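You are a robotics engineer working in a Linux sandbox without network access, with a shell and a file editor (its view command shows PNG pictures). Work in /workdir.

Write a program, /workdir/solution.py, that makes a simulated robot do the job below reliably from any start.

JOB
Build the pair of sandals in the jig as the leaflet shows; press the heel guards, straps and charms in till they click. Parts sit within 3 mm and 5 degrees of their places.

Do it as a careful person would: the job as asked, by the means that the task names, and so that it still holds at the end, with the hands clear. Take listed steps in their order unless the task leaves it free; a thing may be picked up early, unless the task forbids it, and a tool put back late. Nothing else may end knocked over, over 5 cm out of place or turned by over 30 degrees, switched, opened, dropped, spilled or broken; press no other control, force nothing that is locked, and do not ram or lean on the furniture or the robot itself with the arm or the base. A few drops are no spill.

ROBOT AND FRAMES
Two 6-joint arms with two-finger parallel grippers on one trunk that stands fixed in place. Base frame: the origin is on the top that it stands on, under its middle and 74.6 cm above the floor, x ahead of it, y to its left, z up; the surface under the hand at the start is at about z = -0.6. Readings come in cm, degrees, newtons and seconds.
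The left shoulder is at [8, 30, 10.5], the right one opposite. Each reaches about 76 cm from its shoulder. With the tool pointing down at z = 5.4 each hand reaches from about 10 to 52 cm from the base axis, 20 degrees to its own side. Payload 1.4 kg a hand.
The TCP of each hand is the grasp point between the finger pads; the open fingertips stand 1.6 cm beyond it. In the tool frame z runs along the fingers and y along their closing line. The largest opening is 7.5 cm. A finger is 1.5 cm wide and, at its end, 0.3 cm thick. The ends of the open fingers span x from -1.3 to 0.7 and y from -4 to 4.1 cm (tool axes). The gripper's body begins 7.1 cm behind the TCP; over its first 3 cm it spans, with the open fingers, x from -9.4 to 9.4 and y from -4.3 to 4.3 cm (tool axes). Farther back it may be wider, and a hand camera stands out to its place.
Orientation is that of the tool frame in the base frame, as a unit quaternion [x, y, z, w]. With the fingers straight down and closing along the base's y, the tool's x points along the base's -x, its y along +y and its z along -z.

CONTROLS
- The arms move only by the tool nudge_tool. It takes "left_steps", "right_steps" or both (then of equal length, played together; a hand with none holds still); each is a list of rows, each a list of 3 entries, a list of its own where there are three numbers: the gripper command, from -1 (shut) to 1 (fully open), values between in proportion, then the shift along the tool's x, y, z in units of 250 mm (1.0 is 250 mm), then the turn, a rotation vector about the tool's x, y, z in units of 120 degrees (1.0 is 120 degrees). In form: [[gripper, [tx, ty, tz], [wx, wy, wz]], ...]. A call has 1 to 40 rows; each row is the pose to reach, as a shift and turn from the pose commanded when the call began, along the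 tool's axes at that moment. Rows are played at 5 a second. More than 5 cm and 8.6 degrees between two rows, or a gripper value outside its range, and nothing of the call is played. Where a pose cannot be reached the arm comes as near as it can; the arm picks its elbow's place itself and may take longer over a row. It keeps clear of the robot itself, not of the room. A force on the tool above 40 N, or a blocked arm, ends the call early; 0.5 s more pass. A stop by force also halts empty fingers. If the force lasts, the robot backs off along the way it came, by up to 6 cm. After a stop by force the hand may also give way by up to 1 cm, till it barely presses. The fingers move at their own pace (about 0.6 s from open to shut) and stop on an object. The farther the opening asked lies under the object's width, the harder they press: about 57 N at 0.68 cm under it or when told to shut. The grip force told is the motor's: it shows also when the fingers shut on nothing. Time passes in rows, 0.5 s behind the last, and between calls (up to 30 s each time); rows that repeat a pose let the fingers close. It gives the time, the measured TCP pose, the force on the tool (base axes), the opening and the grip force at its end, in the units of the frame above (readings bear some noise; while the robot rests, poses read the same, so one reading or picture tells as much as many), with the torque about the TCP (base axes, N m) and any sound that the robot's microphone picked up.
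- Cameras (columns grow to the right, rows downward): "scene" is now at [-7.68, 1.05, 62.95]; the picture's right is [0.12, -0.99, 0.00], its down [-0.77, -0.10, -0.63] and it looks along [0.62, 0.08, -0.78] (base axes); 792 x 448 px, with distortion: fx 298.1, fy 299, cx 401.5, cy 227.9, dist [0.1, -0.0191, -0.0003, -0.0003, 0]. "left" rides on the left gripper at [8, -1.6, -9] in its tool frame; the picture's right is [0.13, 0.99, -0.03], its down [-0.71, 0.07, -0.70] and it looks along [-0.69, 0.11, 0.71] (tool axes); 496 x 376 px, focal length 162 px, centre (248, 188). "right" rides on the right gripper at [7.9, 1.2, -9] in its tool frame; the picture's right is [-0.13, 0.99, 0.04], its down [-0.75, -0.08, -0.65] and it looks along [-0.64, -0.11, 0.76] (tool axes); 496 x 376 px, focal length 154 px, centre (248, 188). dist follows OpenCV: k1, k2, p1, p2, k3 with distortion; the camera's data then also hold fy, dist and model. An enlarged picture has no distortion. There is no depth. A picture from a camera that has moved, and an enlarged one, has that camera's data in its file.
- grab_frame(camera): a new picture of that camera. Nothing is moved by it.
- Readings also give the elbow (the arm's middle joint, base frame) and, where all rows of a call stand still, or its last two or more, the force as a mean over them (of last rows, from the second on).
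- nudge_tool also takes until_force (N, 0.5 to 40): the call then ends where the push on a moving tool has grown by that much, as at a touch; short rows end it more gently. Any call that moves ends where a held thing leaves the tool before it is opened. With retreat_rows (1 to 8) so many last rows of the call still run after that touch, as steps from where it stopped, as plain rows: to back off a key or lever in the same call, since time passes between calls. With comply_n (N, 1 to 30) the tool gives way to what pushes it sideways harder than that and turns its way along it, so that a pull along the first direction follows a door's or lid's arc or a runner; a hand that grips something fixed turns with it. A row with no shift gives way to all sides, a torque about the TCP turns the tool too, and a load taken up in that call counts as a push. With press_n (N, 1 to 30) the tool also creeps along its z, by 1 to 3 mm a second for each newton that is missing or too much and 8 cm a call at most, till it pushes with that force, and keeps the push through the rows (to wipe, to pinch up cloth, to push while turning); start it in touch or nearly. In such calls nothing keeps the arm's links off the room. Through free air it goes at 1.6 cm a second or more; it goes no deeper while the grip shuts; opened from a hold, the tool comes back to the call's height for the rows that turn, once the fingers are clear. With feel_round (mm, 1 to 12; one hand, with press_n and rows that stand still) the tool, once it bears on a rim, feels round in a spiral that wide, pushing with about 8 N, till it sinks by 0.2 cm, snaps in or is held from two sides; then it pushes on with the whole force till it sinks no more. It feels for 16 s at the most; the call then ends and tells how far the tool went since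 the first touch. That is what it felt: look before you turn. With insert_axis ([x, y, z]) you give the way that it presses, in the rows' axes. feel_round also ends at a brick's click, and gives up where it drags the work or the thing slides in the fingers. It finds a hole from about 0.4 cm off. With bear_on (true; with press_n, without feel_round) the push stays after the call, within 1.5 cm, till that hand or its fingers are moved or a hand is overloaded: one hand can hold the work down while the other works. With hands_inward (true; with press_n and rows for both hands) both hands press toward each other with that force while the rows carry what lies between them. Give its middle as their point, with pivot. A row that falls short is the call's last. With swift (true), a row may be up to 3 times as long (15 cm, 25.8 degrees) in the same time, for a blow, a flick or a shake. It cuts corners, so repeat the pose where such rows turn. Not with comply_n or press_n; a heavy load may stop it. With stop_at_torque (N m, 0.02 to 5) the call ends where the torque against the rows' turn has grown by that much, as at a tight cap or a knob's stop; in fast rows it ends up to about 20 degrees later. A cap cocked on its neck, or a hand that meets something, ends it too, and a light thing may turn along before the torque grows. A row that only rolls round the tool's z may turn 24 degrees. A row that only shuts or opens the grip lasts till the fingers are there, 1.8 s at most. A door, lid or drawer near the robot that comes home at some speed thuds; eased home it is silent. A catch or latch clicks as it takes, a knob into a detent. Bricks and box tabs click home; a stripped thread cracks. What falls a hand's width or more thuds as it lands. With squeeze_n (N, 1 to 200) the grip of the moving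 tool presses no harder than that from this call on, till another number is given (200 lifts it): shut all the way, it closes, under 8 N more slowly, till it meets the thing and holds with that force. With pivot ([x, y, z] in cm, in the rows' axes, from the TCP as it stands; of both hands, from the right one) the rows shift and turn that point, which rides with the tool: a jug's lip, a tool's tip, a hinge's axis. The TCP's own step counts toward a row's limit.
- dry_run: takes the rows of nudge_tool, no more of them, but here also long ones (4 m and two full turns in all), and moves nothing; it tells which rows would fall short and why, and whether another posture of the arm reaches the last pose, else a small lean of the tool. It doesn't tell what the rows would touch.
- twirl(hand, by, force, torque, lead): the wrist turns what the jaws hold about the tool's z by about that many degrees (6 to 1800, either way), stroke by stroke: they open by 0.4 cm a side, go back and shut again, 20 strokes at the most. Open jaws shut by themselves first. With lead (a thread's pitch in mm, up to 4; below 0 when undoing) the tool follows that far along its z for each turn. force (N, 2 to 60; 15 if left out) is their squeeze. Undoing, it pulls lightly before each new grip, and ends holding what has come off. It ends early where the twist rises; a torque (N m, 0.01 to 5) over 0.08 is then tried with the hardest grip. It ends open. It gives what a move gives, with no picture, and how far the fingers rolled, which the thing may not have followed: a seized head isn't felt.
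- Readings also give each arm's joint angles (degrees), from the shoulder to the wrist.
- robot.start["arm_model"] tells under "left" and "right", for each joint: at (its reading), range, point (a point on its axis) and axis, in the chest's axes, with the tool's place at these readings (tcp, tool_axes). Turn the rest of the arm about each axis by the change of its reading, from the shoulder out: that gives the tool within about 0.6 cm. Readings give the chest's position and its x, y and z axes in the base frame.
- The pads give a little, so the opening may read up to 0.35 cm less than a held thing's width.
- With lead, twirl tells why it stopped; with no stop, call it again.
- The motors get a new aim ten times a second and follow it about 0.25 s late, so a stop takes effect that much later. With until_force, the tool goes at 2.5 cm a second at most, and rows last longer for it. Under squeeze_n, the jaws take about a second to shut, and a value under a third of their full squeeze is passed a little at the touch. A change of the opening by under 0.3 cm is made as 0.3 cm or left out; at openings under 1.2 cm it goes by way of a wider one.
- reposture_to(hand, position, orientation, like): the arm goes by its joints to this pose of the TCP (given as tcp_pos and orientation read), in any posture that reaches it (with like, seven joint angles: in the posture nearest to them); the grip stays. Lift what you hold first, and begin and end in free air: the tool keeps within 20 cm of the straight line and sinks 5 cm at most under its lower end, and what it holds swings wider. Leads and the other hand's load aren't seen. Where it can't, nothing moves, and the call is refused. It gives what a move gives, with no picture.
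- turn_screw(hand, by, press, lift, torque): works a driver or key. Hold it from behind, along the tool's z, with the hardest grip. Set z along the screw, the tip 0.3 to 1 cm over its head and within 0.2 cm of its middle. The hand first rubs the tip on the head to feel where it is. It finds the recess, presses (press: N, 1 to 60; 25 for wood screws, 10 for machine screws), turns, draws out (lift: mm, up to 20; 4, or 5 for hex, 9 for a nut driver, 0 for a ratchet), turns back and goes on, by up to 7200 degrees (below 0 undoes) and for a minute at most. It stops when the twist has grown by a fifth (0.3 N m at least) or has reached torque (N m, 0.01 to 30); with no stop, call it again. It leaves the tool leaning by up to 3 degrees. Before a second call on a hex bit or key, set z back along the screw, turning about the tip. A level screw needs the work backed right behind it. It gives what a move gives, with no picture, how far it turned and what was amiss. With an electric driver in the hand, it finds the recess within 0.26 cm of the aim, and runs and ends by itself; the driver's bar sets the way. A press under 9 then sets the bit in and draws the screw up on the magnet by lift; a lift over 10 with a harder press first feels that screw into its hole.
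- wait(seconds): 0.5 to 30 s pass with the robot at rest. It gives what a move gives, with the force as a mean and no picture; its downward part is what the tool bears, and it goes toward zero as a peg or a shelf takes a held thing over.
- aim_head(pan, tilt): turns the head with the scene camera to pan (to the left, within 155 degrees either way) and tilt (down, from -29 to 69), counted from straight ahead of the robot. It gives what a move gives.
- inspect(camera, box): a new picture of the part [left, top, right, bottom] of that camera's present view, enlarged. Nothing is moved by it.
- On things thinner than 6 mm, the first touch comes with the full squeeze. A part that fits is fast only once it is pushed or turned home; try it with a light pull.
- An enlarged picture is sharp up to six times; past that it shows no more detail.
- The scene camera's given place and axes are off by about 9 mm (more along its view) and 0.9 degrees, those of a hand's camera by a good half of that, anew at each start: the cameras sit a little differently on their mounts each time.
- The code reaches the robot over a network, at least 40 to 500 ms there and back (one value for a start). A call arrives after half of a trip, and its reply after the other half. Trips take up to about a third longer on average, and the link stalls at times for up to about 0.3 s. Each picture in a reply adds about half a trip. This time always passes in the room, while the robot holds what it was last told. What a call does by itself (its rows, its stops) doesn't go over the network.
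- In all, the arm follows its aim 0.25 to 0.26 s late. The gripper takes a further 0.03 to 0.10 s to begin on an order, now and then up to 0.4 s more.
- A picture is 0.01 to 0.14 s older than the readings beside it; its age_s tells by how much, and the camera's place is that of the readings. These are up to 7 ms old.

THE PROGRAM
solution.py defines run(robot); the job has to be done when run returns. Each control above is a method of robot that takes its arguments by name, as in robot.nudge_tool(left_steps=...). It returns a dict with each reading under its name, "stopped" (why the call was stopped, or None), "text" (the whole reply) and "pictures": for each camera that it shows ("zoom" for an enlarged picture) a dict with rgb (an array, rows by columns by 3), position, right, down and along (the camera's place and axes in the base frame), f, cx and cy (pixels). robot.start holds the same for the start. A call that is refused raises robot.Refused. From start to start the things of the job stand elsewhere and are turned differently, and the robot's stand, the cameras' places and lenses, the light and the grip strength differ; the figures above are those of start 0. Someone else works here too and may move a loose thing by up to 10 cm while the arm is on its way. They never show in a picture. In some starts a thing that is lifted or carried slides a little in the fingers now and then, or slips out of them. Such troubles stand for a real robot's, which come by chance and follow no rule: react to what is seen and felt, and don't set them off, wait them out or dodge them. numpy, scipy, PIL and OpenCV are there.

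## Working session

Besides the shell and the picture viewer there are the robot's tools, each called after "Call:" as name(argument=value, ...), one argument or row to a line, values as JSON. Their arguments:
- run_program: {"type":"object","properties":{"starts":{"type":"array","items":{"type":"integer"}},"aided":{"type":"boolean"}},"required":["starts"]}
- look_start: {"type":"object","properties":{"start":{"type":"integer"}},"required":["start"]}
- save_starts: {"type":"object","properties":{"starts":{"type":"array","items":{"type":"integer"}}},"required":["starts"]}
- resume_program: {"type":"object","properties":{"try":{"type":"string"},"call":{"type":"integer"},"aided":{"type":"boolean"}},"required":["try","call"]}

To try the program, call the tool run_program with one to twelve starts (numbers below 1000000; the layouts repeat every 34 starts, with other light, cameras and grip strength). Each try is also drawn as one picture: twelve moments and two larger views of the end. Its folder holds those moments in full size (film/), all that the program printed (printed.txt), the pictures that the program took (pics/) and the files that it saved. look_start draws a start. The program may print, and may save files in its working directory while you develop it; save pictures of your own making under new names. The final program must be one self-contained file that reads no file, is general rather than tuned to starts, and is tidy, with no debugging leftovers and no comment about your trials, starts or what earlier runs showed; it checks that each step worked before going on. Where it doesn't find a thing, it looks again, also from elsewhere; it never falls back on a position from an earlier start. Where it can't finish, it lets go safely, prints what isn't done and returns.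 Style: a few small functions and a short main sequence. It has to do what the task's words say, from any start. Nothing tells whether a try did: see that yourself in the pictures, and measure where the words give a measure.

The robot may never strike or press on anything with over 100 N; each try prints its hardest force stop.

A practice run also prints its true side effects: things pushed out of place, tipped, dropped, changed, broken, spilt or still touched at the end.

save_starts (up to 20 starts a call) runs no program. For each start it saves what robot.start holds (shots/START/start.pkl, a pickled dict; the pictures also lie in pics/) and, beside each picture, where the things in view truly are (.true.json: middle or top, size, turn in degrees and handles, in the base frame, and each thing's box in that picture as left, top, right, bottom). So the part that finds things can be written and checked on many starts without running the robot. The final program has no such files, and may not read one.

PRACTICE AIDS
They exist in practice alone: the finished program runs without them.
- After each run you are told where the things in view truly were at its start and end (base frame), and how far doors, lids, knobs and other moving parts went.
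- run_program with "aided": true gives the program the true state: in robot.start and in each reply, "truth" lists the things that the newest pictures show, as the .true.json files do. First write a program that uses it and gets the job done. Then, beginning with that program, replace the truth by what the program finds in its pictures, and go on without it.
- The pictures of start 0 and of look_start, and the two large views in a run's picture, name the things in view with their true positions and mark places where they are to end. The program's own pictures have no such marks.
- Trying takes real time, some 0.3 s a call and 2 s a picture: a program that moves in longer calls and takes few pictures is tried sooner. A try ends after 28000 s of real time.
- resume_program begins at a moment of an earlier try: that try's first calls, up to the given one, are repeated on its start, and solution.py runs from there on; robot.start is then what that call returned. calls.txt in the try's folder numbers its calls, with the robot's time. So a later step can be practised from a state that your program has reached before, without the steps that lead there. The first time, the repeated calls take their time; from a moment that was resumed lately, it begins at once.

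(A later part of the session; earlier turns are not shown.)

```bash
cd /workdir; cat src/6_moves.py; cat src/2_parts.py | sed -n 95,204p
```

```text
# ------------------------------------------------------------------ keeping clear

def box(low, high, step):
    """Points on a box's faces."""
    sides = [np.linspace(a, b, int((b - a) / step) + 2) for a, b in zip(low, high)]
    grid = np.stack(np.meshgrid(*sides), -1).reshape(-1, 3)
    return grid[((grid == low) | (grid == high)).any(1)]


BODY = np.vstack([box((-9.4, -4.6, -11), (1.5, 4.6, -7.1), 1.6), box((1.5, -3.3, -11), (9.6, 3.3, -7.3), 1.6),
                  box((-8.5, -4, -20), (0, 4, -11), 3)])
BODY_CORNERS = np.vstack([box((-9.4, -4.6, -11), (9.6, 4.6, -7.1), 6), box((-8.5, -4, -20), (0, 4, -19), 9)])
# The right hand as the balls that the robot keeps clear of itself: place, radius, and shift in y for each cm of opening
HAND_BALLS = np.array([(8.4, 1.9, -10.8, 2.9, 0), (-5.8, 0, -9.3, 5.8, 0), *((x, y * side, z, radius, shift * side) for side in (-1, 1)
                      for x, y, z, radius, shift in ((-.8, 3.1, -7.8, 2.6, 0), (-.5, 0, 0, 2.6, .5), (-.3, 1.4, -5.9, 2.9, .5), (-7.7, 1.1, -6.1, 3.4, .5)))])
FOOT_BALLS = np.array([(0, y, z, 3) for y in np.linspace(-7.1, 7.1, 7) for z in (-9, -6)])
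UPPER_ARM_BALLS = np.array([(0, 0, z, 3.2 if z else 3.6) for z in range(0, 27, 3)])
TRUNK_BALLS = np.vstack([(-1.2, 0, 2.6, 5.2), np.linspace((0, 0, 6, 1.4), (-7, 0, 60, 1.4), 19)])
BASE_PLATE = rounded(8.6, 21.7, .2)


def bones(arm, q):
    """Points along the arm's links, from the shoulder to the hand."""
    frames = arm.base @ chain(q)
    local = {1: [(0, 0, 0), (0, 0, 9), (0, 0, 18)], 2: [(0, 0, 0), (-6, 0, 3), (-6, 0, 10), (-6, 0, 17)], 3: [(0, 0, 0), (-4.5, 0, 6)], 5: [(0, 0, 0)]}
    return np.concatenate([move(frames[..., j, :, :], points) for j, points in local.items()], -2)


class Room:
    """The height of all that stands on the table, widened for fingers, hands and links."""
    chart = Chart((-72, -60), (72, 48), .2)

    def __init__(self, heights):
        self.fine = cv2.dilate(heights, cv2.getStructuringElement(cv2.MORPH_CROSS, (3, 3)))
        self.wide, *self.berths = (cv2.dilate(heights, cv2.getStructuringElement(cv2.MORPH_ELLIPSE, (n, n))) for n in (9, 13, 17, 23))
        self.vast = cv2.dilate(heights, np.ones((51, 51), 'uint8'))

    def headroom(self, heights, points):
        return (points[..., 2] - self.chart.lookup(heights, points)).min(-1)

    def crowding(self, points):
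        """How closely the points pass the side of a tall thing, from 0 to 3."""
        return sum((self.chart.lookup(berth, points) > np.maximum(points[..., 2], 8)).any(-1) for berth in self.berths)

    def in_sight(self, eye, point):
        """Whether nothing but the point's close surroundings hides it."""
        ray = point + unit(eye - point)[..., None, :] * np.arange(1.5, 12, .4)[:, None]
        return self.headroom(self.fine, ray) > 0


def stamp(heights, mesh, T):
    """Raises the height map by a shape."""
    triangles = move(T, mesh.tri)
    triangles = triangles[np.cross(triangles[:, 1] - triangles[:, 0], triangles[:, 2] - triangles[:, 0])[:, 2] > 1e-5]
    low = np.maximum(Room.chart.cells(triangles.min((0, 1))).astype(int) - 1, 0)
    area = heights[low[1]:low[1] + int(5 * mesh.size) + 4, low[0]:low[0] + int(5 * mesh.size) + 4]
    layer, tops = np.zeros_like(area), triangles[..., 2].max(1)
    for k in np.argsort(tops) if area.size else []:
        Room.chart.paint(layer, triangles[k, :, :2] - low * Room.chart.step, tops[k])
    for floor in mesh.floors:
        Room.chart.paint(layer, move(T, floor)[:, :2] - low * Room.chart.step, move(T, floor)[:, 2].max())
    np.maximum(area, layer, out=area)


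def bare_table(stand):
    """Height map of the walls, the jig with its bolts and the arms' base plates."""
    x, y, _ = np.moveaxis(Room.chart.points(), -1, 0)
    heights = np.where((x < TABLE[0, 0] - 4) | (y > TABLE[1, 1]), 99, 0).astype('f')
    for outline, height in [(PLATE, JIG_TOP), *((pocket, POCKET_FLOOR) for pocket in POCKETS)]:
        Room.chart.paint(heights, outline, height)
    for side, bolt in zip((-1, 1), BOLTS):
        Room.chart.paint(heights, circle(.6, 12, bolt[:2]), .65)
        Room.chart.paint(heights, move(stand, ring(BASE_PLATE + (6, 30 * side), 0)), 1.3)
    Room.chart.paint(heights, move(stand, ring(circle(6), 0)), 3)
    return heights


def distance(a, b):
    """The least distance between two sets of points."""
    return norm(a[..., None, :] - b[..., None, :, :], axis=-1).min((-1, -2))


def self_gap(arm, q, opening):
    """How far the hand keeps from the trunk and from both arms' feet and upper arms, as the robot reckons it."""
    read, other = q - arm.terms[2], arm.other
    centres = HAND_BALLS[:, :3] + np.multiply.outer(opening, HAND_BALLS[:, 4:] * (0, 1, 0))
    hand = move(arm.place(read), centres * (1, -1 if arm.side == 'left' else 1, 1))
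    pieces = [(arm.base, FOOT_BALLS, 0), (arm.base @ chain(read)[..., 1, :, :], UPPER_ARM_BALLS, 0), (arm.stand, TRUNK_BALLS, .3),
              (other.base, FOOT_BALLS, .8), (other.base @ chain(other.home)[1], UPPER_ARM_BALLS, .8)]
    gaps = [norm(hand[..., None, :] - move(T, balls[:, :3])[..., None, :, :], axis=-1) - balls[:, 3] - doubt for T, balls, doubt in pieces]
    return (np.concatenate(gaps, -1).min(-1) - HAND_BALLS[:, 3]).min(-1)


def arm_is_clear(arm, q, room, margin=.7):
    """Whether the links clear the room and the trunk, and the arm clears the other arm."""
    other, T, links = arm.other, arm.place(q), bones(arm, q)
    hand, other_hand = (move(place, [(-3.8, 0, -6.1), (4, 0, -10)]) for place in (T, other.place(other.home)))
    other_arm = np.vstack([bones(other, other.home), other_hand])
    wrist = move(inv(arm.base), links[..., -1:, :])[..., 0, :2]
    spare = [arm.leeway(q) - 1, norm(wrist, axis=-1) - 5.5, room.headroom(room.vast, links[..., 1:, :]) - 4,
             distance(links, other_arm) - 11.5, distance(links, move(arm.stand, TRUNK_BALLS[:, :3])) - 8.5,
             distance(move(T, BODY_CORNERS), other_arm[2:]) - 6.5, distance(hand, other_hand) - 16.5]
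    return np.min(spare + [abs(q - barred).max(-1) - 6 for barred in arm.barred], 0) > margin


def joint_path(postures, stride):
    """Postures from the first through all others, so spaced that the tool moves at most `stride` cm between them."""
    path = [postures[:1]]
    for a, b in zip(postures, postures[1:]):
        T = forward(np.linspace(a, b, 21))
        fastest = max(norm(gap(T[:-1], T[1:]).reshape(-1, 2, 3) / [[1], [1.8]], axis=2).max(), abs(b - a).max() / 50)
        path.append(np.linspace(a, b, int(np.ceil(20 * fastest / stride)) + 1)[1:])
    return np.vstack(path)


def detours(start, goal):
    """Postures by which a route might lead, the shortest ways first."""
    def vias(q):
        tucked = [np.array([q[0], *middle, 0, q[5]]) for middle in ((-10, 110, 75), (-15, 85, 80))]
        higher = [via for via in (inverse(lift(height) @ forward(q)) for height in (3.5, 2, 1)) if leeway(via) > 1.5]
        raised = [q - (0, back, 0, 0, 0, 0) for back in (0, 5, 10, 16, 24)] + higher[:1]
        return [[via] for via in raised + tucked] + [[q - (0, 6, 0, 0, 0, 0), via] for via in tucked]
    ways = [np.array([start, *a, *b[::-1], goal]) for a in vias(start) for b in vias(goal)]
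    yield from sorted(ways, key=lambda way: norm(np.diff(way, axis=0) * (1, 1, .8, .5, .4, .3), axis=1).sum())
    for _ in range(150):
        yield np.array([start, *(np.array([start, goal]) + RANDOM.normal((0, -10, 0, -5, 0, 0), 14, (2, 6))), goal])


def plan_route(arm, goal, room, load=np.zeros((0, 3))):
    """A joint path on which the hand and its load gain height quickly and pass well over everything."""
    opening = max(arm.width, arm.opening)
    points = np.vstack([BODY, finger_points(opening)[::3], load])
    least_gap = min(1, *self_gap(arm, np.array([arm.q, goal]), opening)) - .25
    for height, way in itertools.product((2.5, 1.4), detours(arm.q, goal) if arm.leeway(goal) > 0 else []):
        path = joint_path(way, 1.2)
        T = arm.place(path)
        travelled = np.r_[0, norm(np.diff(T[:, :2, 3], axis=0), axis=1).cumsum()]
        free = room.headroom(room.wide, move(T, points))
        needed = np.minimum(height, np.minimum(free[0] + .4 * travelled, free[-1] + .4 * (travelled[-1] - travelled)))
        clear = arm_is_clear(arm, path, room, 0) & (self_gap(arm, path, opening) > least_gap)
        crowding = room.crowding(move(T, points)) * (height > 2)
        if (free > needed - .3).all() and crowding.max() <= crowding[[0, -1]].max() and clear[clear.argmax():].all() and clear[:8].any():
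            return way
    raise Trouble('no clear way for the %s arm' % arm.side)


def travel(arm, goal, room, load=np.zeros((0, 3))):
    """Follows a clear route to the posture; slowly where it passes tall things, as a fast arm cuts corners."""
    way = plan_route(arm, goal, room, load)
    passed = move(arm.place(joint_path(way, 3)), np.vstack([BODY_CORNERS, finger_points(max(arm.width, arm.opening))[::9]]))
    tight = (Room.chart.lookup(room.vast, passed) > np.maximum(passed[..., 2], 8)).any()
    path = joint_path(np.vstack([arm.command, arm.commands(way[1:])]), 1.5 if tight else 3.2 if len(load) else 4.3)
    arm.play(np.vstack([path[1:], path[-1:]]))
    log('  travelled', tight, norm(gap(arm.place(goal), arm.tool)[:3])) if tight or norm(gap(arm.place(goal), arm.tool)[:3]) > 1.5 else 0  # DEV
    if norm(gap(arm.place(goal), arm.tool)[:3]) > 2.5:
        arm.barred.append(goal)
        arm.synchronise()
        raise Trouble('the %s arm is held up' % arm.side)


def park(arm, room, swing=50, bow=-30):
    """Raises the arm out of the other one's way, swung outward and bowed forward by as nearly these angles as it can."""
    wanted = swing if arm.side == 'left' else -swing, bow
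    for turned, shoulder in sorted(itertools.product(range(-60, 61, 10), range(-30, 21, 10)), key=lambda way: abs(np.subtract(way, wanted)) @ (3, 1)):
        q = np.array([turned, shoulder, 55 - .8 * shoulder, 75, 0, 0])
        if arm_is_clear(arm, q, room) and room.headroom(room.wide, move(arm.place(q), np.vstack([BODY, (0, 0, TIP)]))) > 2:
            arm.home = q
            return travel(arm, q, room) if abs(arm.q - q).max() > 5 else None
    raise Trouble('no room to park the %s arm' % arm.side)


def natural(arm, point, lean, twist):
    """Tool orientations at a point: leaning outward from the arm's base, and twisted about the tool's axis."""
    radial = point - arm.base[:3, 3]
    return turn('z', np.degrees(np.arctan2(radial[1], radial[0]))) @ turn('y', 180. - lean) @ turn('z', twist)


def viewpoints(arm, point, size, room):
    """Postures from which the hand's camera sees the point well, with their costs."""
    spots = np.array([(1.5, 0, 7), (3, 0, 10), (-3, 0, 9), (-6, 0, 14)]) * (1, 1, 1 + size / 50)
    aside, lean, twist, spot = np.transpose(list(itertools.product((0, -45, 45), range(-30, 46, 15), range(-90, 91, 30), range(4))))
    R = turn('z', aside) @ natural(arm, point, lean, twist)
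    T = pose(point - (R[:, :3, :3] @ spots[spot, :, None])[..., 0], R)
    q = arm.joints(T)
    good = arm.leeway(q) > 3
    T, q, cost = T[good], q[good], (abs(aside) / 15 + np.maximum(lean, -3 * lean) / 20 + abs(twist) / 90 + spot)[good]
    hand = move(T, np.vstack([BODY, finger_points(WIDEST)]))
    good = arm_is_clear(arm, q, room) & (room.headroom(room.wide, hand) > 1.5) & (self_gap(arm, q, WIDEST) > 1)
    return q[good], (cost + 3 * room.crowding(hand) + 4 * ~room.in_sight((T @ arm.mount)[:, :3, 3], point))[good]
    feet = mesh.centre_of_mass + normals * depths[:, None]
    stable = ((feet @ normals.T + planes[:, 3]).max(1) < .02) & (depths < 2.2 * depths.min() + .1)
    rests = []
    for normal in normals[stable][np.argsort(depths[stable])]:
        if all((symmetry[:, :3, :3] @ normal @ rest).max() < .9 for rest in rests):
            rests.append(normal)
    return rests


def steadiness(mesh, rest):
    """By how many degrees a shape can be tipped before it falls off this rest."""
    points = move(righted(rest), mesh.hull - mesh.centre_of_mass)
    foot = points[points[:, 2] < points[:, 2].min() + .003 * mesh.size]
    return np.degrees(np.arctan2((foot[:, :2] @ circle(1).T).max(0).min(), -foot[0, 2]))


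def orientations(rests, symmetry, step):
    """Turns that lay a shape on each of these rests at all headings, leaving out look-alikes."""
    turns = []
    for rest in rests:
        alike = (symmetry[:, :3, :3] @ rest @ rest > .999).sum()
        turns += list(turn('z', np.arange(0, 360 / alike, step)) @ righted(rest))
    return np.array(turns)


def folds(count):
    return turn('z', np.arange(count) * 360 / count)


class Part:
    """A thing on the table. Its place is `seat` in the frame of its `host`, which it enters by `entry` cm."""

    def __init__(self, name, kind, mesh, colour, symmetry=folds(1), host=None, seat=None, entry=0., outlines=None):
        self.name, self.kind, self.mesh, self.colour, self.symmetry = name, kind, mesh, colour, symmetry
        self.host, self.seat, self.entry, self.outlines = host, seat, entry, outlines
        self.rests = stable_rests(mesh, symmetry) if kind in ('guard', 'strap', 'charm') else [np.array([0, 0, -1.])]
        self.rests += [np.array([0, -1., 0])] * (kind == 'rack')
        self.T, self.presses = None, 0
        self.last_places, self.wrong_places, self.hints, self.searches, self.sights = [], [], [], [], []
        self.failed_holds, self.made_way = [], []
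        self.placed = self.clicked = self.confirmed = self.seen_closely = self.carried = self.turned_over = False

    @property
    def middle(self):
        return move(self.T, self.mesh.middle)

    @property
    def seats(self):
        """Its place as it may be turned there, all looking alike."""
        return self.host.T @ self.seat @ self.symmetry

    @property
    def outline(self):
        """The ground that it covers."""
        return cv2.convexHull(move(self.T, self.mesh.hull)[:, :2].astype('f'))[:, 0]

    def distance_to(self, points):
        """From the ground that it covers to the nearest of the points; below 0 for one inside."""
        outline = self.outline
        return -max(cv2.pointPolygonTest(outline, (float(p[0]), float(p[1])), True) for p in points)

    def may_be_at(self, point):
        """False where it was looked for in vain, and for a white part at the jig's bolts, which look much like it."""
        return all(norm((point - at)[:2]) > 1.5 for at in self.wrong_places + list(BOLTS) * (self.colour == 'white' and not self.carried))

    def follow_hint(self, least):
        """Supposes that it lies where something looked most like it."""
        score, spot = max((hint for hint in self.hints if self.may_be_at(hint[1])), key=lambda hint: hint[0], default=(0, None))
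        if score > least and self.mesh.size < 5:
            self.T = self.poses_at(spot + (0, 0, .6), 360)[0]

    def lose(self):
        (self.last_places if self.confirmed else self.wrong_places).append(self.middle * (1, 1, 0))
        self.last_places = self.last_places or self.wrong_places[:1]
        self.T, self.wrong_places, self.confirmed, self.seen_closely = None, self.wrong_places * (not self.confirmed), False, False

    def look_alike(self, T, like):
        """Of the poses that look the same as T, the one that is turned least from `like`."""
        return T @ self.symmetry[norm(angles(inv(like) @ T @ self.symmetry), axis=1).argmin()]

    def poses_at(self, point, step, rests=None):
        """All the ways it may lie with its middle at the point."""
        return pose(point) @ orientations(rests or self.rests, self.symmetry, step) @ pose(-self.mesh.middle)


def make_parts():
    """The rack, and the parts in the order of the leaflet."""
    jig = Part('jig', 'jig', JIG, 'dark')
    jig.T, jig.placed = np.eye(4), True
    feet = [('left', mirror, -5, 'orange', [('cloud', 'white', 1), ('ball', 'blue', 24), ('star', 'yellow', 5)]),
            ('right', np.array, 5, 'teal', [('diamond', 'green', 4), ('heart', 'red', 1), ('flower', 'purple', 5)])]
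    either_end = np.array([np.eye(4), lift(GUARD_HEIGHT) @ turn('y', 180)])
    either_face = np.array([np.eye(4), lift(CUSHION_HEIGHT) @ turn('y', 180)])
    parts = []
    for foot, flip, x, colour, charms in feet:
        sole = Part(foot + ' sole', 'sole', sole_mesh(flip), 'white', folds(1), jig, pose((x, 0, POCKET_FLOOR + SOLE_HEIGHT)), .6,
                    [flip(SOLE), flip(RECESS)])
        strap = Part(colour + ' strap', 'strap', strap_mesh(), colour, folds(1), sole, pose((0, 2.98, -1.24)), 1.24)
        parts += [sole, strap,
                  Part(colour + ' heel guard', 'guard', guard_mesh(), colour, either_end, sole, pose((0, -5.63, -1.26)), 1.26),
                  Part(foot + ' footbed', 'footbed', footbed_mesh(flip, LETTERS[foot]), 'cream', folds(1), sole, lift(-RECESS_DEPTH),
                       RECESS_DEPTH, [flip(BED)])]
        for name, outline, shade, count, at in ('round', ROUND, 'blue', 24, ROUND_AT), ('square', SQUARE, 'pink', 2, SQUARE_AT):
            parts.append(Part('%s %s cushion' % (foot, name), 'cushion', Mesh([prism(outline, 0, CUSHION_HEIGHT)], .12), shade,
                              (folds(count)[:, None] @ either_face).reshape(-1, 4, 4), sole, pose((*at, .05 - WELL_DEPTH)), .75))
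        for y, (name, shade, count) in zip((-1.9, 0, 1.9), charms):
            parts.append(Part('%s %s charm' % (shade, name), 'charm', charm_mesh(CHARMS[name]), shade, folds(count), strap,
                              pose((0, y, STRAP_HEIGHT)) @ turn('z', HEART_ALLOWANCE * (name == 'heart')), PEG))
    parts.sort(key=lambda part: ('sole', 'cushion', 'footbed', 'guard', 'strap', 'charm').index(part.kind))
    return Part('rack', 'rack', rack_mesh(), 'dark', folds(2)), parts
```

```bash
cd /workdir; cat src/8_grasps.py
```

```text
# ------------------------------------------------------------------ choosing grasps

# By kind: squeeze (N), force that presses it home (N), height of the approach, how far short of its seat it is let go
Handling = namedtuple('Handling', 'squeeze force rise short')
HANDLING = {'sole': Handling(14, 6, 2.4, 0), 'cushion': Handling(9, 6, 1.8, .5), 'footbed': Handling(10, 6, 1.8, .27),
            'guard': Handling(6, 34, 3.4, .5), 'strap': Handling(6, 34, 2.4, .4), 'charm': Handling(200, 34, 2.2, 0)}
# Where on the pads a part may sit: x in the tool's frame, distance from the tip, cost
PADS = [(.07, .75, 0), (.07, .42, .2), (.07, .28, .5), (.4, .23, 1), (-.3, .23, 1)]
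DEEP_PADS = [(.07, 1.5, 0), (.07, 1.1, .7)]  # a heel guard turns out of a shallow pinch
END_PINCHES = {'footbed': [((0, 5.3, .7), 0, 4.9, 2), ((0, -3.5, .7), 0, 4.55, 2)],
               'strap': [*(((x, 0, 3.3), 90, 5.6, abs(x)) for x in (-2.3, -1.3, 1.3, 2.3)), *(((0, y, 2.6), 0, 5.84, 4) for y in (-1.7, 1.7))]}
Grasps = namedtuple('Grasps', 'pose width opening cost')
Place = namedtuple('Place', 'host T cost short is_seat', defaults=(0, 0, False))
Move = namedtuple('Move', 'cost arm grasp width opening place')


def opposite_sides(outline, z, step):
    """Pinches across an outline that will not slip."""
    for angle in np.arange(0, 180, step):
        R = turn('z', angle)[:2, :2]
        along, aside = (outline @ R).T
        a, b = aside[along > along.max() - .03], aside[along < along.min() + .03]
        skew = max(a.min() - b.max(), b.min() - a.max(), 0) / np.ptp(along)
        if skew < .4:
            centre = R @ ((along.max() + along.min()) / 2, (a.mean() + b.mean()) / 2)
            yield (*centre, z), angle, np.ptp(along), 8 * skew + .7 * (max(np.ptp(a), np.ptp(b)) < .25 * np.ptp(along)) + np.ptp(along) / 2


def pinches(part):
    """Where the fingers may close on a part: the point between them, their direction about z, the width and a cost."""
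    top, outline = part.mesh.hull[:, 2].max(), part.mesh.hull[:, :2]
    if part.kind == 'charm':
        heights = (.47, .6 if tilt(part.T) < 135 else .27)
        return [(*pinch, cost + extra) for z, extra in zip(heights, (0, .7)) for *pinch, cost in opposite_sides(outline, z, 9)]
    if part.kind == 'cushion':
        return list(opposite_sides(outline, top - .1, 15))
    if part.kind == 'footbed':
        return [((0, y, top - .15), 0, 4.9, abs(y - .5) / 3) for y in (-1, .5, 2, 3.5)]
    if part.kind == 'sole':
        sides = [[np.interp(y, *side[np.argsort(side[:, 1])].T[::-1]) for side in (outline[outline[:, 0] < 0], outline[outline[:, 0] > 0])]
                 for y in (-1, -2.5, -4)]
        return [(((a + b) / 2, y, -.4), 0, b - a, -y / 4) for y, (a, b) in zip((-1, -2.5, -4), sides)]
    if part.kind == 'guard':
        return [((0, -.44, top / 2 + z), 0, 4.89, abs(z) / 2) for z in (-1.3, -.6, 0, .6, 1.3)]
    return [((0, .3, 2.3), 0, 5.84, 4), ((0, 0, top - 1), 90, 5.6, 0)]


def make_grasps(points, pitches, pads, margins=(.55, .3)):
    """Poses of the tool in a part's frame."""
    rows = [(pose(point) @ turn('z', angle + flip) @ turn('y', 180 + pitches) @ pose((-x, 0, depth - TIP)),
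             width, min(WIDEST, width + 2 * margin), cost + pad_cost + 4 * (margins[0] - margin))
            for (point, angle, width, cost), flip, (x, depth, pad_cost), margin in itertools.product(points, (-90, 90), pads, margins)]
    poses, *others = zip(*rows)
    return Grasps(np.concatenate(poses), *(np.repeat(column, len(pitches)) for column in others))


def deepened(grasps, corners):
    """The grasps, pushed on till each fingertip has passed the corner that it will close on."""
    _, across, along = np.moveaxis(move(inv(grasps.pose), corners), -1, 0)
    contacts = [np.where(side > side.max(1, keepdims=True) - .03, along, np.inf).min(1) for side in (across, -across)]
    return grasps._replace(pose=grasps.pose @ pose(np.outer((np.max(contacts, 0) + .22 - TIP).clip(0), (0, 0, 1))))


def endways(grasps):
    """The grasps, turned so that they close along the part's z."""
    return grasps._replace(pose=turn('y', 90) @ grasps.pose)


def grasps_of(part, more_pinches=(), roll=0):
    most = 42 if len(part.rests) == 1 else 180
    pitches = np.arange(-most, min(most + 1, 180), 5. if part.kind == 'guard' else 6.)
    sets = [make_grasps([*pinches(part), *more_pinches], pitches, {'charm': PADS[1:], 'guard': DEEP_PADS}.get(part.kind, PADS))]
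    if part.kind == 'charm':
        sets.append(endways(make_grasps([(((PEG - HEAD) / 2, 0, 0), 0, HEAD + PEG, 4)], pitches, PADS[:3])))
    if part.kind == 'guard':
        sets.append(endways(make_grasps([((-GUARD_HEIGHT / 2, y, x), 0, GUARD_HEIGHT, 3) for x, y in arc(2.35, 205, 335, 3)], pitches, PADS[:1])))
    poses, width, opening, cost = map(np.concatenate, zip(*sets))
    poses = poses @ lift(TIP - .5) @ turn('x', roll) @ lift(.5 - TIP)
    if part.kind == 'charm':
        return deepened(Grasps(poses, width, opening, cost), part.mesh.hull)
    return Grasps(poses, width * np.cos(np.radians(roll)), opening, cost)


def makeshift_grasps(part):
    """Sets of holds that will do to fetch a part: near its ends, askew, or with the hand tipped toward one finger."""
    ends = END_PINCHES.get(part.kind, [])
    for slant in (0, 9, 17, 24, 31):
        askew = [(point, angle + side * slant, width / np.cos(np.radians(slant)), cost + 2)
                 for point, angle, width, cost in pinches(part) + ends for side in (-1, 1) if slant and part.mesh.size > 5]
        yield grasps_of(part, ends + askew)
        for side in (-1, 1) if slant and len(part.rests) > 1 else ():
            yield grasps_of(part, ends, side * slant)


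def selected(grasps, which):
    return Grasps(*(column[which] for column in grasps))


def workable(arm, places, grasps, costs, room, rise, enough=np.inf, one_per=None):
    """Adds to the costs, by place and grasp, what it takes to get the hand there; infinite where that cannot be done.

    The cheapest pairs are tried first, till there are enough, and if asked only till there is one per 'place' or 'grasp'.
    """
    downward, sideways = (places[:, 2, :3] @ grasps.pose[:, :3, axis].T for axis in (2, 1))
    pairs = np.argwhere(np.isfinite(costs) & (downward < -.5) & ((abs(sideways) < .45) | (grasps.opening == 0)))
    i, k = pairs[RANDOM.permutation(len(pairs))[:20000]].T
    T, totals = places[i] @ grasps.pose[k], np.full(costs.shape, np.inf)
    q = arm.joints(np.array([T, lift(rise) @ T]))
    slack = arm.leeway(q).min(0)
    cost = costs[i, k] + 4 * (1 + downward[i, k]) + 4 * abs(sideways[i, k]) + (10 - slack).clip(0) / 5
    order, key = np.flatnonzero(slack > 3), {'place': i, 'grasp': k, None: np.arange(len(i))}[one_per]
    order = order[room.headroom(room.wide, move(T[order], BODY_CORNERS)) > -.1]
    order = order[np.argsort(cost[order])]
    while len(order) and enough > 0:
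        n = order[:200]
        fingers = move(T[n], finger_points(grasps.opening[k[n]]))
        free = np.minimum(room.headroom(room.fine, fingers), room.headroom(room.wide, move(T[n], BODY)) - .2)
        cost[n] += 4 * (.3 - free).clip(0) + (.3 - room.headroom(room.wide, fingers)).clip(0, .5)
        cost[n] += 10 * (room.headroom(room.wide, fingers[:, FINGER_ROOTS]) < 0) + 3 * room.crowding(move(T[n], BODY))
        n = n[free > .04]
        from_itself = self_gap(arm, q[:, n], grasps.opening[k[n]]).min(0)
        cost[n] += 10 * (1.2 - from_itself).clip(0)
        n = n[arm_is_clear(arm, q[:, n], room).all(0) & (from_itself > arm.least_gap)]
        totals[i[n], k[n]] = cost[n]
        order, enough = order[200:][~np.isin(key[order[200:]], key[n])], enough - len(n)
    return totals


def leaning(T, axis, lean):
    """The pose, tipped about one of its own axes."""
    return T @ pose(R=spin(np.multiply.outer(lean, axis)))


def tipped_back(part, seat, ahead, height, lean):
    """A heel guard's pose over its slot, leaning back on its foot."""
    foot = pose(move(seat, part.mesh.middle) + (0, -1, -GUARD_HEIGHT / 2))
    return pose((0, ahead, part.entry + height)) @ foot @ turn('x', lean) @ inv(foot) @ seat


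def present_hold(arm):
    return Grasps(arm.grasp[None], np.array([arm.span]), np.array([arm.width + .4]), np.zeros(1))


def ways_to_take(arm, part, room, grasps=None):
    if arm.load:
        return present_hold(arm)
    T, grasps = part.T, grasps or grasps_of(part)
    costs = grasps.cost + norm(T[:3, 3] - arm.base[:3, 3]) / 30
    alike = [norm(angles(inv(hold) @ grasps.pose), axis=1) < 10 for side, hold in part.failed_holds[-8:] if side == arm.side]
    costs += .5 * len(alike) + np.array([0, 3, np.inf])[np.minimum(sum(alike), 2)]
    costs = workable(arm, T[None], grasps, costs[None], room, HANDLING[part.kind].rise)[0]
    return selected(grasps._replace(cost=costs), np.isfinite(costs))


def handling_costs(arm, part, places, grasps, room, **limits):
    """By place and grasp: the cost of holding the part there."""
    _, poses, costs, short, is_seat = map(np.array, zip(*places))
    too_narrow = np.outer(is_seat, abs(grasps.pose[:, 0, 1]) > .7) & (part.kind == 'strap')  # squeezed across, it misses its slots
    costs = np.where(too_narrow, np.inf, costs[:, None] + grasps.cost)
    if part.kind == 'charm' and is_seat.all():  # only an upright hand can press it home
        costs += 3 * (grasps.pose[:, 2, 2] > -.94)
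    if part.kind == 'guard' and is_seat.all():
        for lean in (7, 14):
            costs += 4 * np.isinf(workable(arm, tipped_back(part, poses, -.3, .3, lean), grasps, costs, room, .3))
    return workable(arm, pose(np.outer(short, (0, 0, 1))) @ poses, grasps, costs, room, HANDLING[part.kind].rise, **limits)


def moves(arms, part, places, room, holds=None):
    """For the places that the part can be taken to: the best move to each, the cheapest first."""
    found = []
    for arm in arms:
        grasps = ways_to_take(arm, part, room, holds)
        if len(grasps.pose) and places:
            costs = handling_costs(arm, part, places, grasps, room, enough=400)
            found += [Move(row[k], arm, grasps.pose[k], grasps.width[k], grasps.opening[k], place)
                      for place, row, k in zip(places, costs, costs.argmin(1)) if np.isfinite(row[k])]
    return sorted(found, key=lambda option: option.cost)


def seat_places(part):
    seats = part.seats[(tilt(part.seats) < 90) | (part.kind == 'guard' and not part.turned_over)]
    return [Place(part.host, T, 0, HANDLING[part.kind].short, True) for T in seats]


def awkwardness(part, poses):
    """How far these poses are turned from the part's seat."""
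    between = inv(part.seat @ part.symmetry[:1 if part.turned_over else None])[:, None] @ poses
    turned = np.degrees(np.arccos(((np.trace(between[..., :3, :3], axis1=-2, axis2=-1) - 1) / 2).clip(-1, 1)))
    return (tilt(between) / 15 + turned / 90).min(0)


def table_places(part, arms, room):
    """Free places on the table, in front of the robot, where the part may be laid down."""
    spots = Chart(TABLE[0] + 10, (TABLE[1, 0] - 10, 6), 4).points().reshape(-1, 3) + (*RANDOM.uniform(-3, 1, 2), 0)
    clearance = Room.chart.lookup(ndimage.distance_transform_edt(room.fine == 0), spots) * Room.chart.step
    reach = np.array([abs(norm((spots - arm.base[:3, 3])[:, :2], axis=1) - 32) for arm in arms])
    costs = reach.min(0) / 8 + norm(spots, axis=1) / 25 + (11 - clearance).clip(0) / 3
    good = np.flatnonzero((clearance > 3) & (move(inv(arms[0].stand), spots)[:, 0] > 14))
    for_each_and_all = (costs + np.vstack([reach, reach.max(0)]) / 5)[:, good] + RANDOM.uniform(0, 1.5, len(good))
    chosen = np.unique(good[np.argsort(for_each_and_all)[:, :4]])
    rests = [alike for rest in part.rests for alike in sorted(part.symmetry[:, :3, :3] @ rest, key=part.T[2, :3].dot)[:2]]
    turns = orientations(np.unique(np.round(rests, 6), axis=0), folds(1), 30) @ pose(-part.mesh.middle)
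    turns[:, 2, 3] -= move(turns, part.mesh.hull)[..., 2].min(1)
    poses = (pose(spots[chosen])[:, None] @ turns).reshape(-1, 4, 4)
    samples = part.mesh.points[::len(part.mesh.points) // 60] - part.mesh.middle
    footprint = part.mesh.middle + np.vstack([samples * .4, samples + .5 * unit(samples)])
    free = Room.chart.lookup(room.wide, move(poses, footprint)).max(1) == 0
    shaky = [max(0, 12 - steadiness(part.mesh, -T[2, :3])) for T in turns]
    costs = np.add.outer(costs[chosen], shaky).ravel() + awkwardness(part, poses) + RANDOM.uniform(2, 3, len(poses))
    return [Place(None, T, cost) for T, cost in zip(poses[free], costs[free])]


def hole_places(part):
    """A charm can stand in its hole, turned any way, while the hand takes a new hold."""
    poses = part.seats[0] @ turn('z', np.arange(0, 360, 15))
    return [Place(part.host, T, cost + RANDOM.uniform(9, 10), .3) for T, cost in zip(poses, awkwardness(part, poses))]


def slanted(part, place):
    """Ways to let a part go at a slant, from which it sinks onto a place where it lies on its side."""
    along = place.T[:3, 2]
    across = np.cross((0, 0, 1), along)
    for slant in {'charm': [12 * across], 'guard': [42 * across, 90 * along, -90 * along]}.get(part.kind, []):
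        T = nudged(place.T @ pose(part.mesh.middle), np.r_[0, 0, 0, slant]) @ pose(-part.mesh.middle)
        if abs(along[2]) < .1:
            yield place._replace(T=lift(-move(T, part.mesh.hull)[:, 2].min()) @ T, cost=place.cost + 3 + norm(slant) / 10)


def stages(arms, part, room):
    """The part's seat, and then the places from which it takes one, two and three moves to get there."""
    goals = seat_places(part)
    yield goals
    places = table_places(part, arms, room) + (hole_places(part) if part.kind == 'charm' else [])
    grasps = grasps_of(part)
    fit_now = np.isfinite([workable(arm, part.T[None], grasps, grasps.cost[None], room, 1)[0] for arm in arms]).any(0)
    grasps = selected(grasps, fit_now | (RANDOM.permutation(len(grasps.pose)) < 6000))
    for _ in range(3):
        costs = np.full(len(places), np.inf)
        for arm in arms if goals and places else []:
            onward = handling_costs(arm, part, goals, grasps, room, one_per='grasp').min(0)
            useful = selected(grasps._replace(cost=onward), np.isfinite(onward))
            costs = np.minimum(costs, handling_costs(arm, part, places, useful, room, one_per='place').min(1, initial=np.inf))
        goals = [place._replace(cost=cost) for place, cost in zip(places, costs) if np.isfinite(cost)]
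        goals += [other for place in goals for other in slanted(part, place)]
        yield goals


def next_move(bench, part):
    """The first of the fewest moves that take the part to its seat, if there are any."""
    room = bench.room(part)
    if any(len(ways_to_take(arm, part, room).pose) for arm in bench.arms):
        for goals in stages(bench.arms, part, room):
            for plan in moves(bench.arms, part, goals, room):
                return plan


def free_slides(bench, part, room):
    """Steps by which a part can slide, with costs that are lower the easier it is to get at afterwards."""
    outline, foot = ring(part.outline, 0), move(part.T, part.mesh.hull)[:, 2].min()
    rim = np.linspace(outline, np.roll(outline, 1, 0), 8).reshape(-1, 3) + (0, 0, foot)
    core = rim - .4 * unit(rim - rim.mean(0))
    space = ndimage.distance_transform_edt(room.fine == 0) * Room.chart.step
    on_a_sandal = foot > SOLE_HEIGHT and bench.jig.distance_to([part.middle]) < 0  # which would be dragged along
    for way, length in itertools.product(ring(circle(1, 24), 0), () if on_a_sandal else (2, 4.5, 8)):
        places = part.middle, part.middle + length * way
        overlaps = (Room.chart.lookup(room.fine, core + way * np.linspace(0, length, 14)[:, None, None]) > foot + .1).sum(1)
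        to_edge = [np.min([at[:2] - TABLE[0], TABLE[1] - at[:2]]) for at in places]
        reach = [min(abs(norm((at - arm.base[:3, 3])[:2]) - 32) for arm in bench.arms) for at in places]
        if np.diff(overlaps).max() <= 0 and overlaps[-1] == 0 and to_edge[1] > min(to_edge[0], 6) and reach[1] < max(reach[0], 24):
            yield length * way, 2 * max(reach[1], 10) - 2 * min(Room.chart.lookup(space, places[1]), 3.5) - length / 2 + RANDOM.uniform(0, 3)


def touch_points(part, way):
    """Where the shut fingertips may start to push a part this way, with costs. A guard on its back rocks if pushed across."""
    corners = move(part.T, part.mesh.hull) - part.middle
    sides = ConvexHull(corners[:, :2]).equations
    *normal, offset = sides[(sides[:, :2] @ way[:2] / sides[:, 2]).argmax()]
    behind = part.middle - way * offset / (way[:2] @ normal) + (0, 0, corners[:, 2].min())
    cost = part.mesh.size * (1 - (way[:2] @ normal) ** 2) + 16 * (part.kind == 'guard') * np.cross(way, part.T[:3, 2])[2] ** 2
    return [(behind - back * way, cost + 2 * abs(back - 1.2), back) for back in (.7, 1.2, 2, 3)]


def pushes(arm, part, slides, room, without):
    """For each slide that the arm can make, the best way: the cost, the arm, its tool's first pose and step, and the part's step."""
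    options = [(point, step + (back - .4) * unit(step), cost + extra) for step, cost in slides for point, extra, back in touch_points(part, unit(step))]
    points, steps, costs = map(np.array, zip(*options))
    outward = np.interp(norm((part.middle - arm.base[:3, 3])[:2]), (8, 20, 40, 60), (-35, 0, 0, 35))
    aside, lean, twist = RANDOM.uniform((-50, outward - 24, -120), (50, outward + 24, 120), (600, 3)).T
    poses = turn('z', aside) @ natural(arm, part.middle, lean, twist) @ pose((-.07, 0, -TIP))
    poses[:, 2, 3] += .35 - move(poses, SHUT_TIPS)[..., 2].min(1)
    grasps = Grasps(poses, *np.zeros((3, len(poses))))
    grasps = selected(grasps, arm.leeway(arm.joints(pose(part.middle) @ poses)) > 0)
    edge_on = 1 - abs(unit(steps) @ unit(grasps.pose[:, :3, 1] * (1, 1, 0)).T)
    overhang = (-unit(steps) @ grasps.pose[:, :3, 2].T).clip(0)  # fingers that lean over a part press it down
    costs = costs[:, None] + 6 * edge_on + 40 / part.mesh.size * overhang ** 2
    totals = workable(arm, pose(points), grasps, costs, room, HANDLING[part.kind].rise, 3000)
    for share in (1, .5):
        totals[np.isinf(workable(arm, pose(points + share * steps), grasps, totals, without, 1))] = np.inf
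    for (gain, _), rows in zip(slides, np.split(np.arange(len(points)), len(slides))):
        if totals[rows].min(initial=np.inf) < np.inf:
            i = rows[totals[rows].min(1).argmin()]
            yield totals[i].min(), arm, pose(points[i]) @ grasps.pose[totals[i].argmin()], steps[i], gain


def best_slide(bench, part):
    """A way to push a part to where it is easier to get at, if possible to where a hand can take it."""
    room, without, moved, grasps = bench.room(), bench.room(part), copy.copy(part), grasps_of(part)
    slides = list(free_slides(bench, part, without))
    ways = sorted((way for arm in bench.arms if slides for way in pushes(arm, part, slides, room, without)), key=lambda way: way[0])

    def cost_with_taking(way):
        moved.T, moved.failed_holds = pose(way[-1]) @ part.T, []
        costs = np.concatenate([np.full(8, 70), *(ways_to_take(arm, moved, without, grasps).cost for arm in bench.arms)])
        return way[0] + np.sort(costs)[:8].mean()
    return min(ways[:30], key=cost_with_taking)[1:] if ways else None
```

```bash
cd /workdir; cat src/1z_dev.py; cat devrun.py | head -80; cat dev_solution.py; cat t93.py; cat t97.py; cat snaps.py; ls runs | tail -30
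```

```text
NOTE, LAST, COUNT = [''], [None, None], [0, 0, 0.]  # DEV
def log(*a):  # DEV
    np.set_printoptions(precision=2, suppress=True, linewidth=250)  # DEV
    with open('log.txt', 'a') as f: print('%d %.0fs' % (COUNT[1], COUNT[2]), *[round(float(x), 2) if isinstance(x, (float, np.floating)) else x for x in a], file=f)  # DEV
def snap(view, thing, T, blockers=None, squash=None):  # DEV
    import pickle, os  # DEV
    os.makedirs('snaps', exist_ok=True); COUNT[0] += 1; v = copy.copy(view); v.blurs = {}; v.rgb = cv2.imencode('.png', view.rgb)[1]  # DEV
    pickle.dump(dict(view=v, name=thing.name, guess=thing.T, squash=squash, T=T, blockers=None if blockers is None else blockers.astype('f'), tool=LAST[1].tool, width=LAST[1].width, truth=LAST[0].get('truth')), open('snaps/%04d.pkl' % COUNT[1], 'wb'))  # DEV
def snap_plan(bench, view):  # DEV
    import pickle  # DEV
    im = np.ascontiguousarray(np.clip(from_above(view, PLAN, .6)[0] / view.white * 170, 0, 255).astype('uint8')[..., ::-1]); u = Room.chart.lookup(bench.clutter, PLAN.points())  # DEV
    im[u > 0] = im[u > 0] * .6 + np.where(u[u > 0, None] > 8, (0, 60, 100), (100, 0, 100))  # DEV
    for p in bench.things(): cv2.polylines(im, [PLAN.cells(p.outline).round().astype('int32')], 1, (255, 255, 0))  # DEV
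    cv2.imwrite('plan%04d.png' % COUNT[1], im[::-1]); v = copy.copy(view); v.blurs = {}; v.rgb = cv2.imencode('.jpg', view.rgb, [1, 97])[1]  # DEV
    pickle.dump(dict(view=v, q=[a.q for a in bench.arms], stand=bench.stand, T={p.name: p.T for p in bench.things()}), open('plan%04d.pkl' % COUNT[1], 'wb'))  # DEV
"""dev wrapper: counts calls, pickles checkpoints; RESUME=(folder,call) continues from one"""
import re,pickle,sys,traceback,time
import sandals
from sandals import *
class Counted:
    def __init__(s,robot):s.r=robot;s.start=robot.start;s.Refused=robot.Refused
    def __getattr__(s,n):
        f=getattr(s.r,n)
        def g(**k):
            COUNT[1]+=1
            r=f(**k);COUNT[2]=r.get('time_s',COUNT[2])
            if n in('nudge_tool','wait'):
                odd=[l for l in r['text'].split('\n') if not re.match(r'(left|right)(_tcp|_orien|_contact|_torque|_grip|_joint|_elbow|_mean| joints allow)|chest|head pan|time_s|stops so far|hardest press',l)]
                if odd:log('   TEXT',' | '.join(odd)[:200])
            return r
        return g
def save(bench):
    R=bench.robot;bench.robot=None;keepers=[(a.robot,a.reply) for a in bench.arms]
    for a in bench.arms:a.robot=None;a.reply={k:v for k,v in a.reply.items() if k!='pictures'}
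    M=[(p,p.mesh) for p in [bench.rack]+bench.parts]
    for p,m in M:p.mesh=None
    import gzip
    with gzip.open('ck%04d.pkl'%COUNT[1],'wb',1) as f:pickle.dump(bench,f)
    for p,m in M:p.mesh=m
    bench.robot=R
    for a in bench.arms:a.robot=R
def loadck(folder,call):
    import gzip;f='/workdir/runs/%s/ck%04d.pkl'%(folder,call)
    try:bench=pickle.load(gzip.open(f))
    except gzip.BadGzipFile:bench=pickle.load(open(f,'rb'))
    rack,parts=make_parts()
    for p,n in zip([bench.rack]+bench.parts,[rack]+parts):
        p.mesh,p.seat,p.entry,p.rests=n.mesh,n.seat,n.entry,n.rests
        for k,v in n.__dict__.items():p.__dict__.setdefault(k,v)
    return bench
def reach(b,p):
    examine(b,p)
    if any(len(ways_to_take(a,p,b.room(p)).pose) for a in b.arms):p.ok=True
    else:set_aside(b,p)
def go(robot,resume=None,last=18,then=None):
    robot=Counted(robot);t0=time.time()
    if resume:
        bench=loadck(*resume);bench.robot=robot;COUNT[1]=resume[1]
        for a in bench.arms:a.robot=robot;a.clicked=False
    else:
        bench=Bench(robot);bench.prepare()
    todo=list(bench.parts[:last] if isinstance(last,int) else bench.parts if last=='reach' else [bench.parts[i] for i in last]);spent=Counter();skip=set();now=None;dumped=resume
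    while 1:
        lost=[p for p in bench.parts if p not in skip and (p.T is None or p.kind=='charm' and not p.confirmed)]
        if not lost and not dumped:
            dumped=1;pickle.dump((bench.stand,{p.name:p.T for p in [bench.rack]+bench.parts},bench.clutter.astype('f2')),open('layout.pkl','wb'))
            if last=='reach':todo=[p for p in todo if p not in skip and not any(len(ways_to_take(a,p,bench.room(p)).pose) for a in bench.arms)]
        left=[p for p in todo if p not in skip and (not hasattr(p,'ok') if last=='reach' else not p.placed and p.host.placed and not any(o in skip and o.host is p.host and o.T is not None and bench.jig.distance_to([o.middle])<0 for o in bench.parts))]
        if not left:break
        step,part=(examine,lost[0]) if lost else (reach if last=='reach' else advance,left[0])
        if part is not now and (not lost or part.T is None):now=part;log('==',part.name,'real %.0f cpu %.0f'%(time.time()-t0,time.process_time()))
        if spent[part]>(130 if last=='reach' else 600 if part is bench.parts[0] else 400):skip.add(part);log('GAVE UP');continue
        if step is not examine:save(bench)
        c=COUNT[1]
        try:attempt(bench,step,part)
        except Exception:log('CRASH',traceback.format_exc());spent[part]+=100
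        spent[part]+=max(COUNT[1]-c,12)
    log('ALL DONE');save(bench)
    bench.raise_arms()
def whole(robot):
    """the real run(), with checkpoints"""
    t0=time.time();real=sandals.attempt;now=[None,None]
    def attempt(bench,step,part):
        now[1]=bench
        if part is not now[0] and (step is not examine or part.T is None):now[0]=part;log('==',part.name,'real %.0f cpu %.0f'%(time.time()-t0,time.process_time()))
        if step is not examine:save(bench)
        return real(bench,step,part)
    sandals.attempt=attempt
    sandals.run(Counted(robot))
    log('ALL DONE' if all(p.placed for p in now[1].parts) else 'GAVE UP');save(now[1])
import sys
sys.path.insert(0,'/workdir')
import devrun
run=devrun.whole
import sys,pickle
A=sys.argv[1:];sys.argv=sys.argv[:1]
from t81 import *
import devrun
b=devrun.loadck(A[0],int(A[1]));p=b.parts[int(A[2])]
if len(A)>3:b.confirm(p,pickle.load(open('runs/%s/snaps/%04d.pkl'%(A[0],int(A[3])),'rb'))['T'])
print(p.middle,heading(p.T),[(norm((p.middle-a.base[:3,3])[:2]).round(1),a.base[:3,3].round(1),a.terms[2].round(1)) for a in b.arms])
for roll in (0,9,-9,17,-17,24,-24):
    g=grasps_of(p,END_PINCHES.get(p.kind,[]),roll);why(b,p,g,roll);print('   ',[len(ways_to_take(a,p,b.room(p),g).pose) for a in b.arms])
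import glob,pickle,re,sys
from sandals import *
out=[]
for r in sorted(glob.glob('runs/058*')):
    L=open(r+'/log.txt').read()
    for c,s in re.findall(r'(\d+) \S+  recognise \w+ sole -> \w+ sole (\S+)',L):
        if float(s)<.5:continue
        f=sorted(glob.glob(r+'/snaps/%04d*'%int(c)))
        if not f:continue
        d=pickle.load(open(f[-1],'rb'));v=d['view'];v.rgb=cv2.imdecode(v.rgb,1)
        p=P[d['name']] if 'P' in dir() else (P:={p.name:p for p in make_parts()[1]})[d['name']]
        x,_,z=p.mesh.points.T;m=copy.copy(p.mesh);m.weight=p.mesh.weight*(abs(x)<1.9)*(abs(p.mesh.points[:,1])<7)*(z<-.1)*(z>-1.5)
        T=d['T'];scale=max(1,.06*v.focal[0]/norm(T[:3,3]-v.T[:3,3]))
        out.append((round(support(m,T,v,move(d['tool'],finger_triangles(d['width'])),scale),1),r[-3:],c,s))
print(len(out),[tuple(map(str,o)) for o in sorted(set(out))[:22]],np.percentile([o[0] for o in out],[10,50,90]))
from dev import *
import sys
def loadsnap(run,n):
    d=pickle.load(open(f'/workdir/runs/{run}/snaps/{int(n):04d}.pkl','rb'));d['view'].rgb=cv2.imdecode(d['view'].rgb,1);return d
rack,parts=make_parts();P={p.name:p for p in [rack,parts[0].host]+parts}
if __name__=='__main__':
    fs=[];run=None
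    import os;args=[]
    for a in sys.argv[2:]:
        if 'start' in a:run=a;continue
        lo,hi=int(a.split('-')[0]),int(a.split('-')[-1]);args+=[(run,n) for n in range(lo,hi+1) if os.path.exists(f'runs/{run}/snaps/{n:04d}.pkl')]
    for run,a in args:
        d=loadsnap(run,a);s=600/d['view'].rgb.shape[1]
        f=f'v/s_{run[-7:]}_{a}.png';cv2.imwrite(f,draw(d['view'],[(P[d['name']].mesh.squashed(*d['squash']) if d.get('squash') else P[d['name']].mesh,d['T'])],s,d['blockers']));fs.append(f)
    import subprocess;subprocess.run(['python3','mont.py',sys.argv[1],os.environ.get('H','220'),'1',*fs])
057_start284
057_start288
057_start293
057_start301
057_start304
057_start305
058_start306
058_start307
058_start310
058_start314
058_start315
058_start317
058_start318
058_start322
058_start327
058_start335
058_start338
058_start339
059_start342
059_start343
059_start345
059_start346
059_start351
059_start357
059_start358
059_start359
059_start361
059_start363
059_start365
059_start370
```

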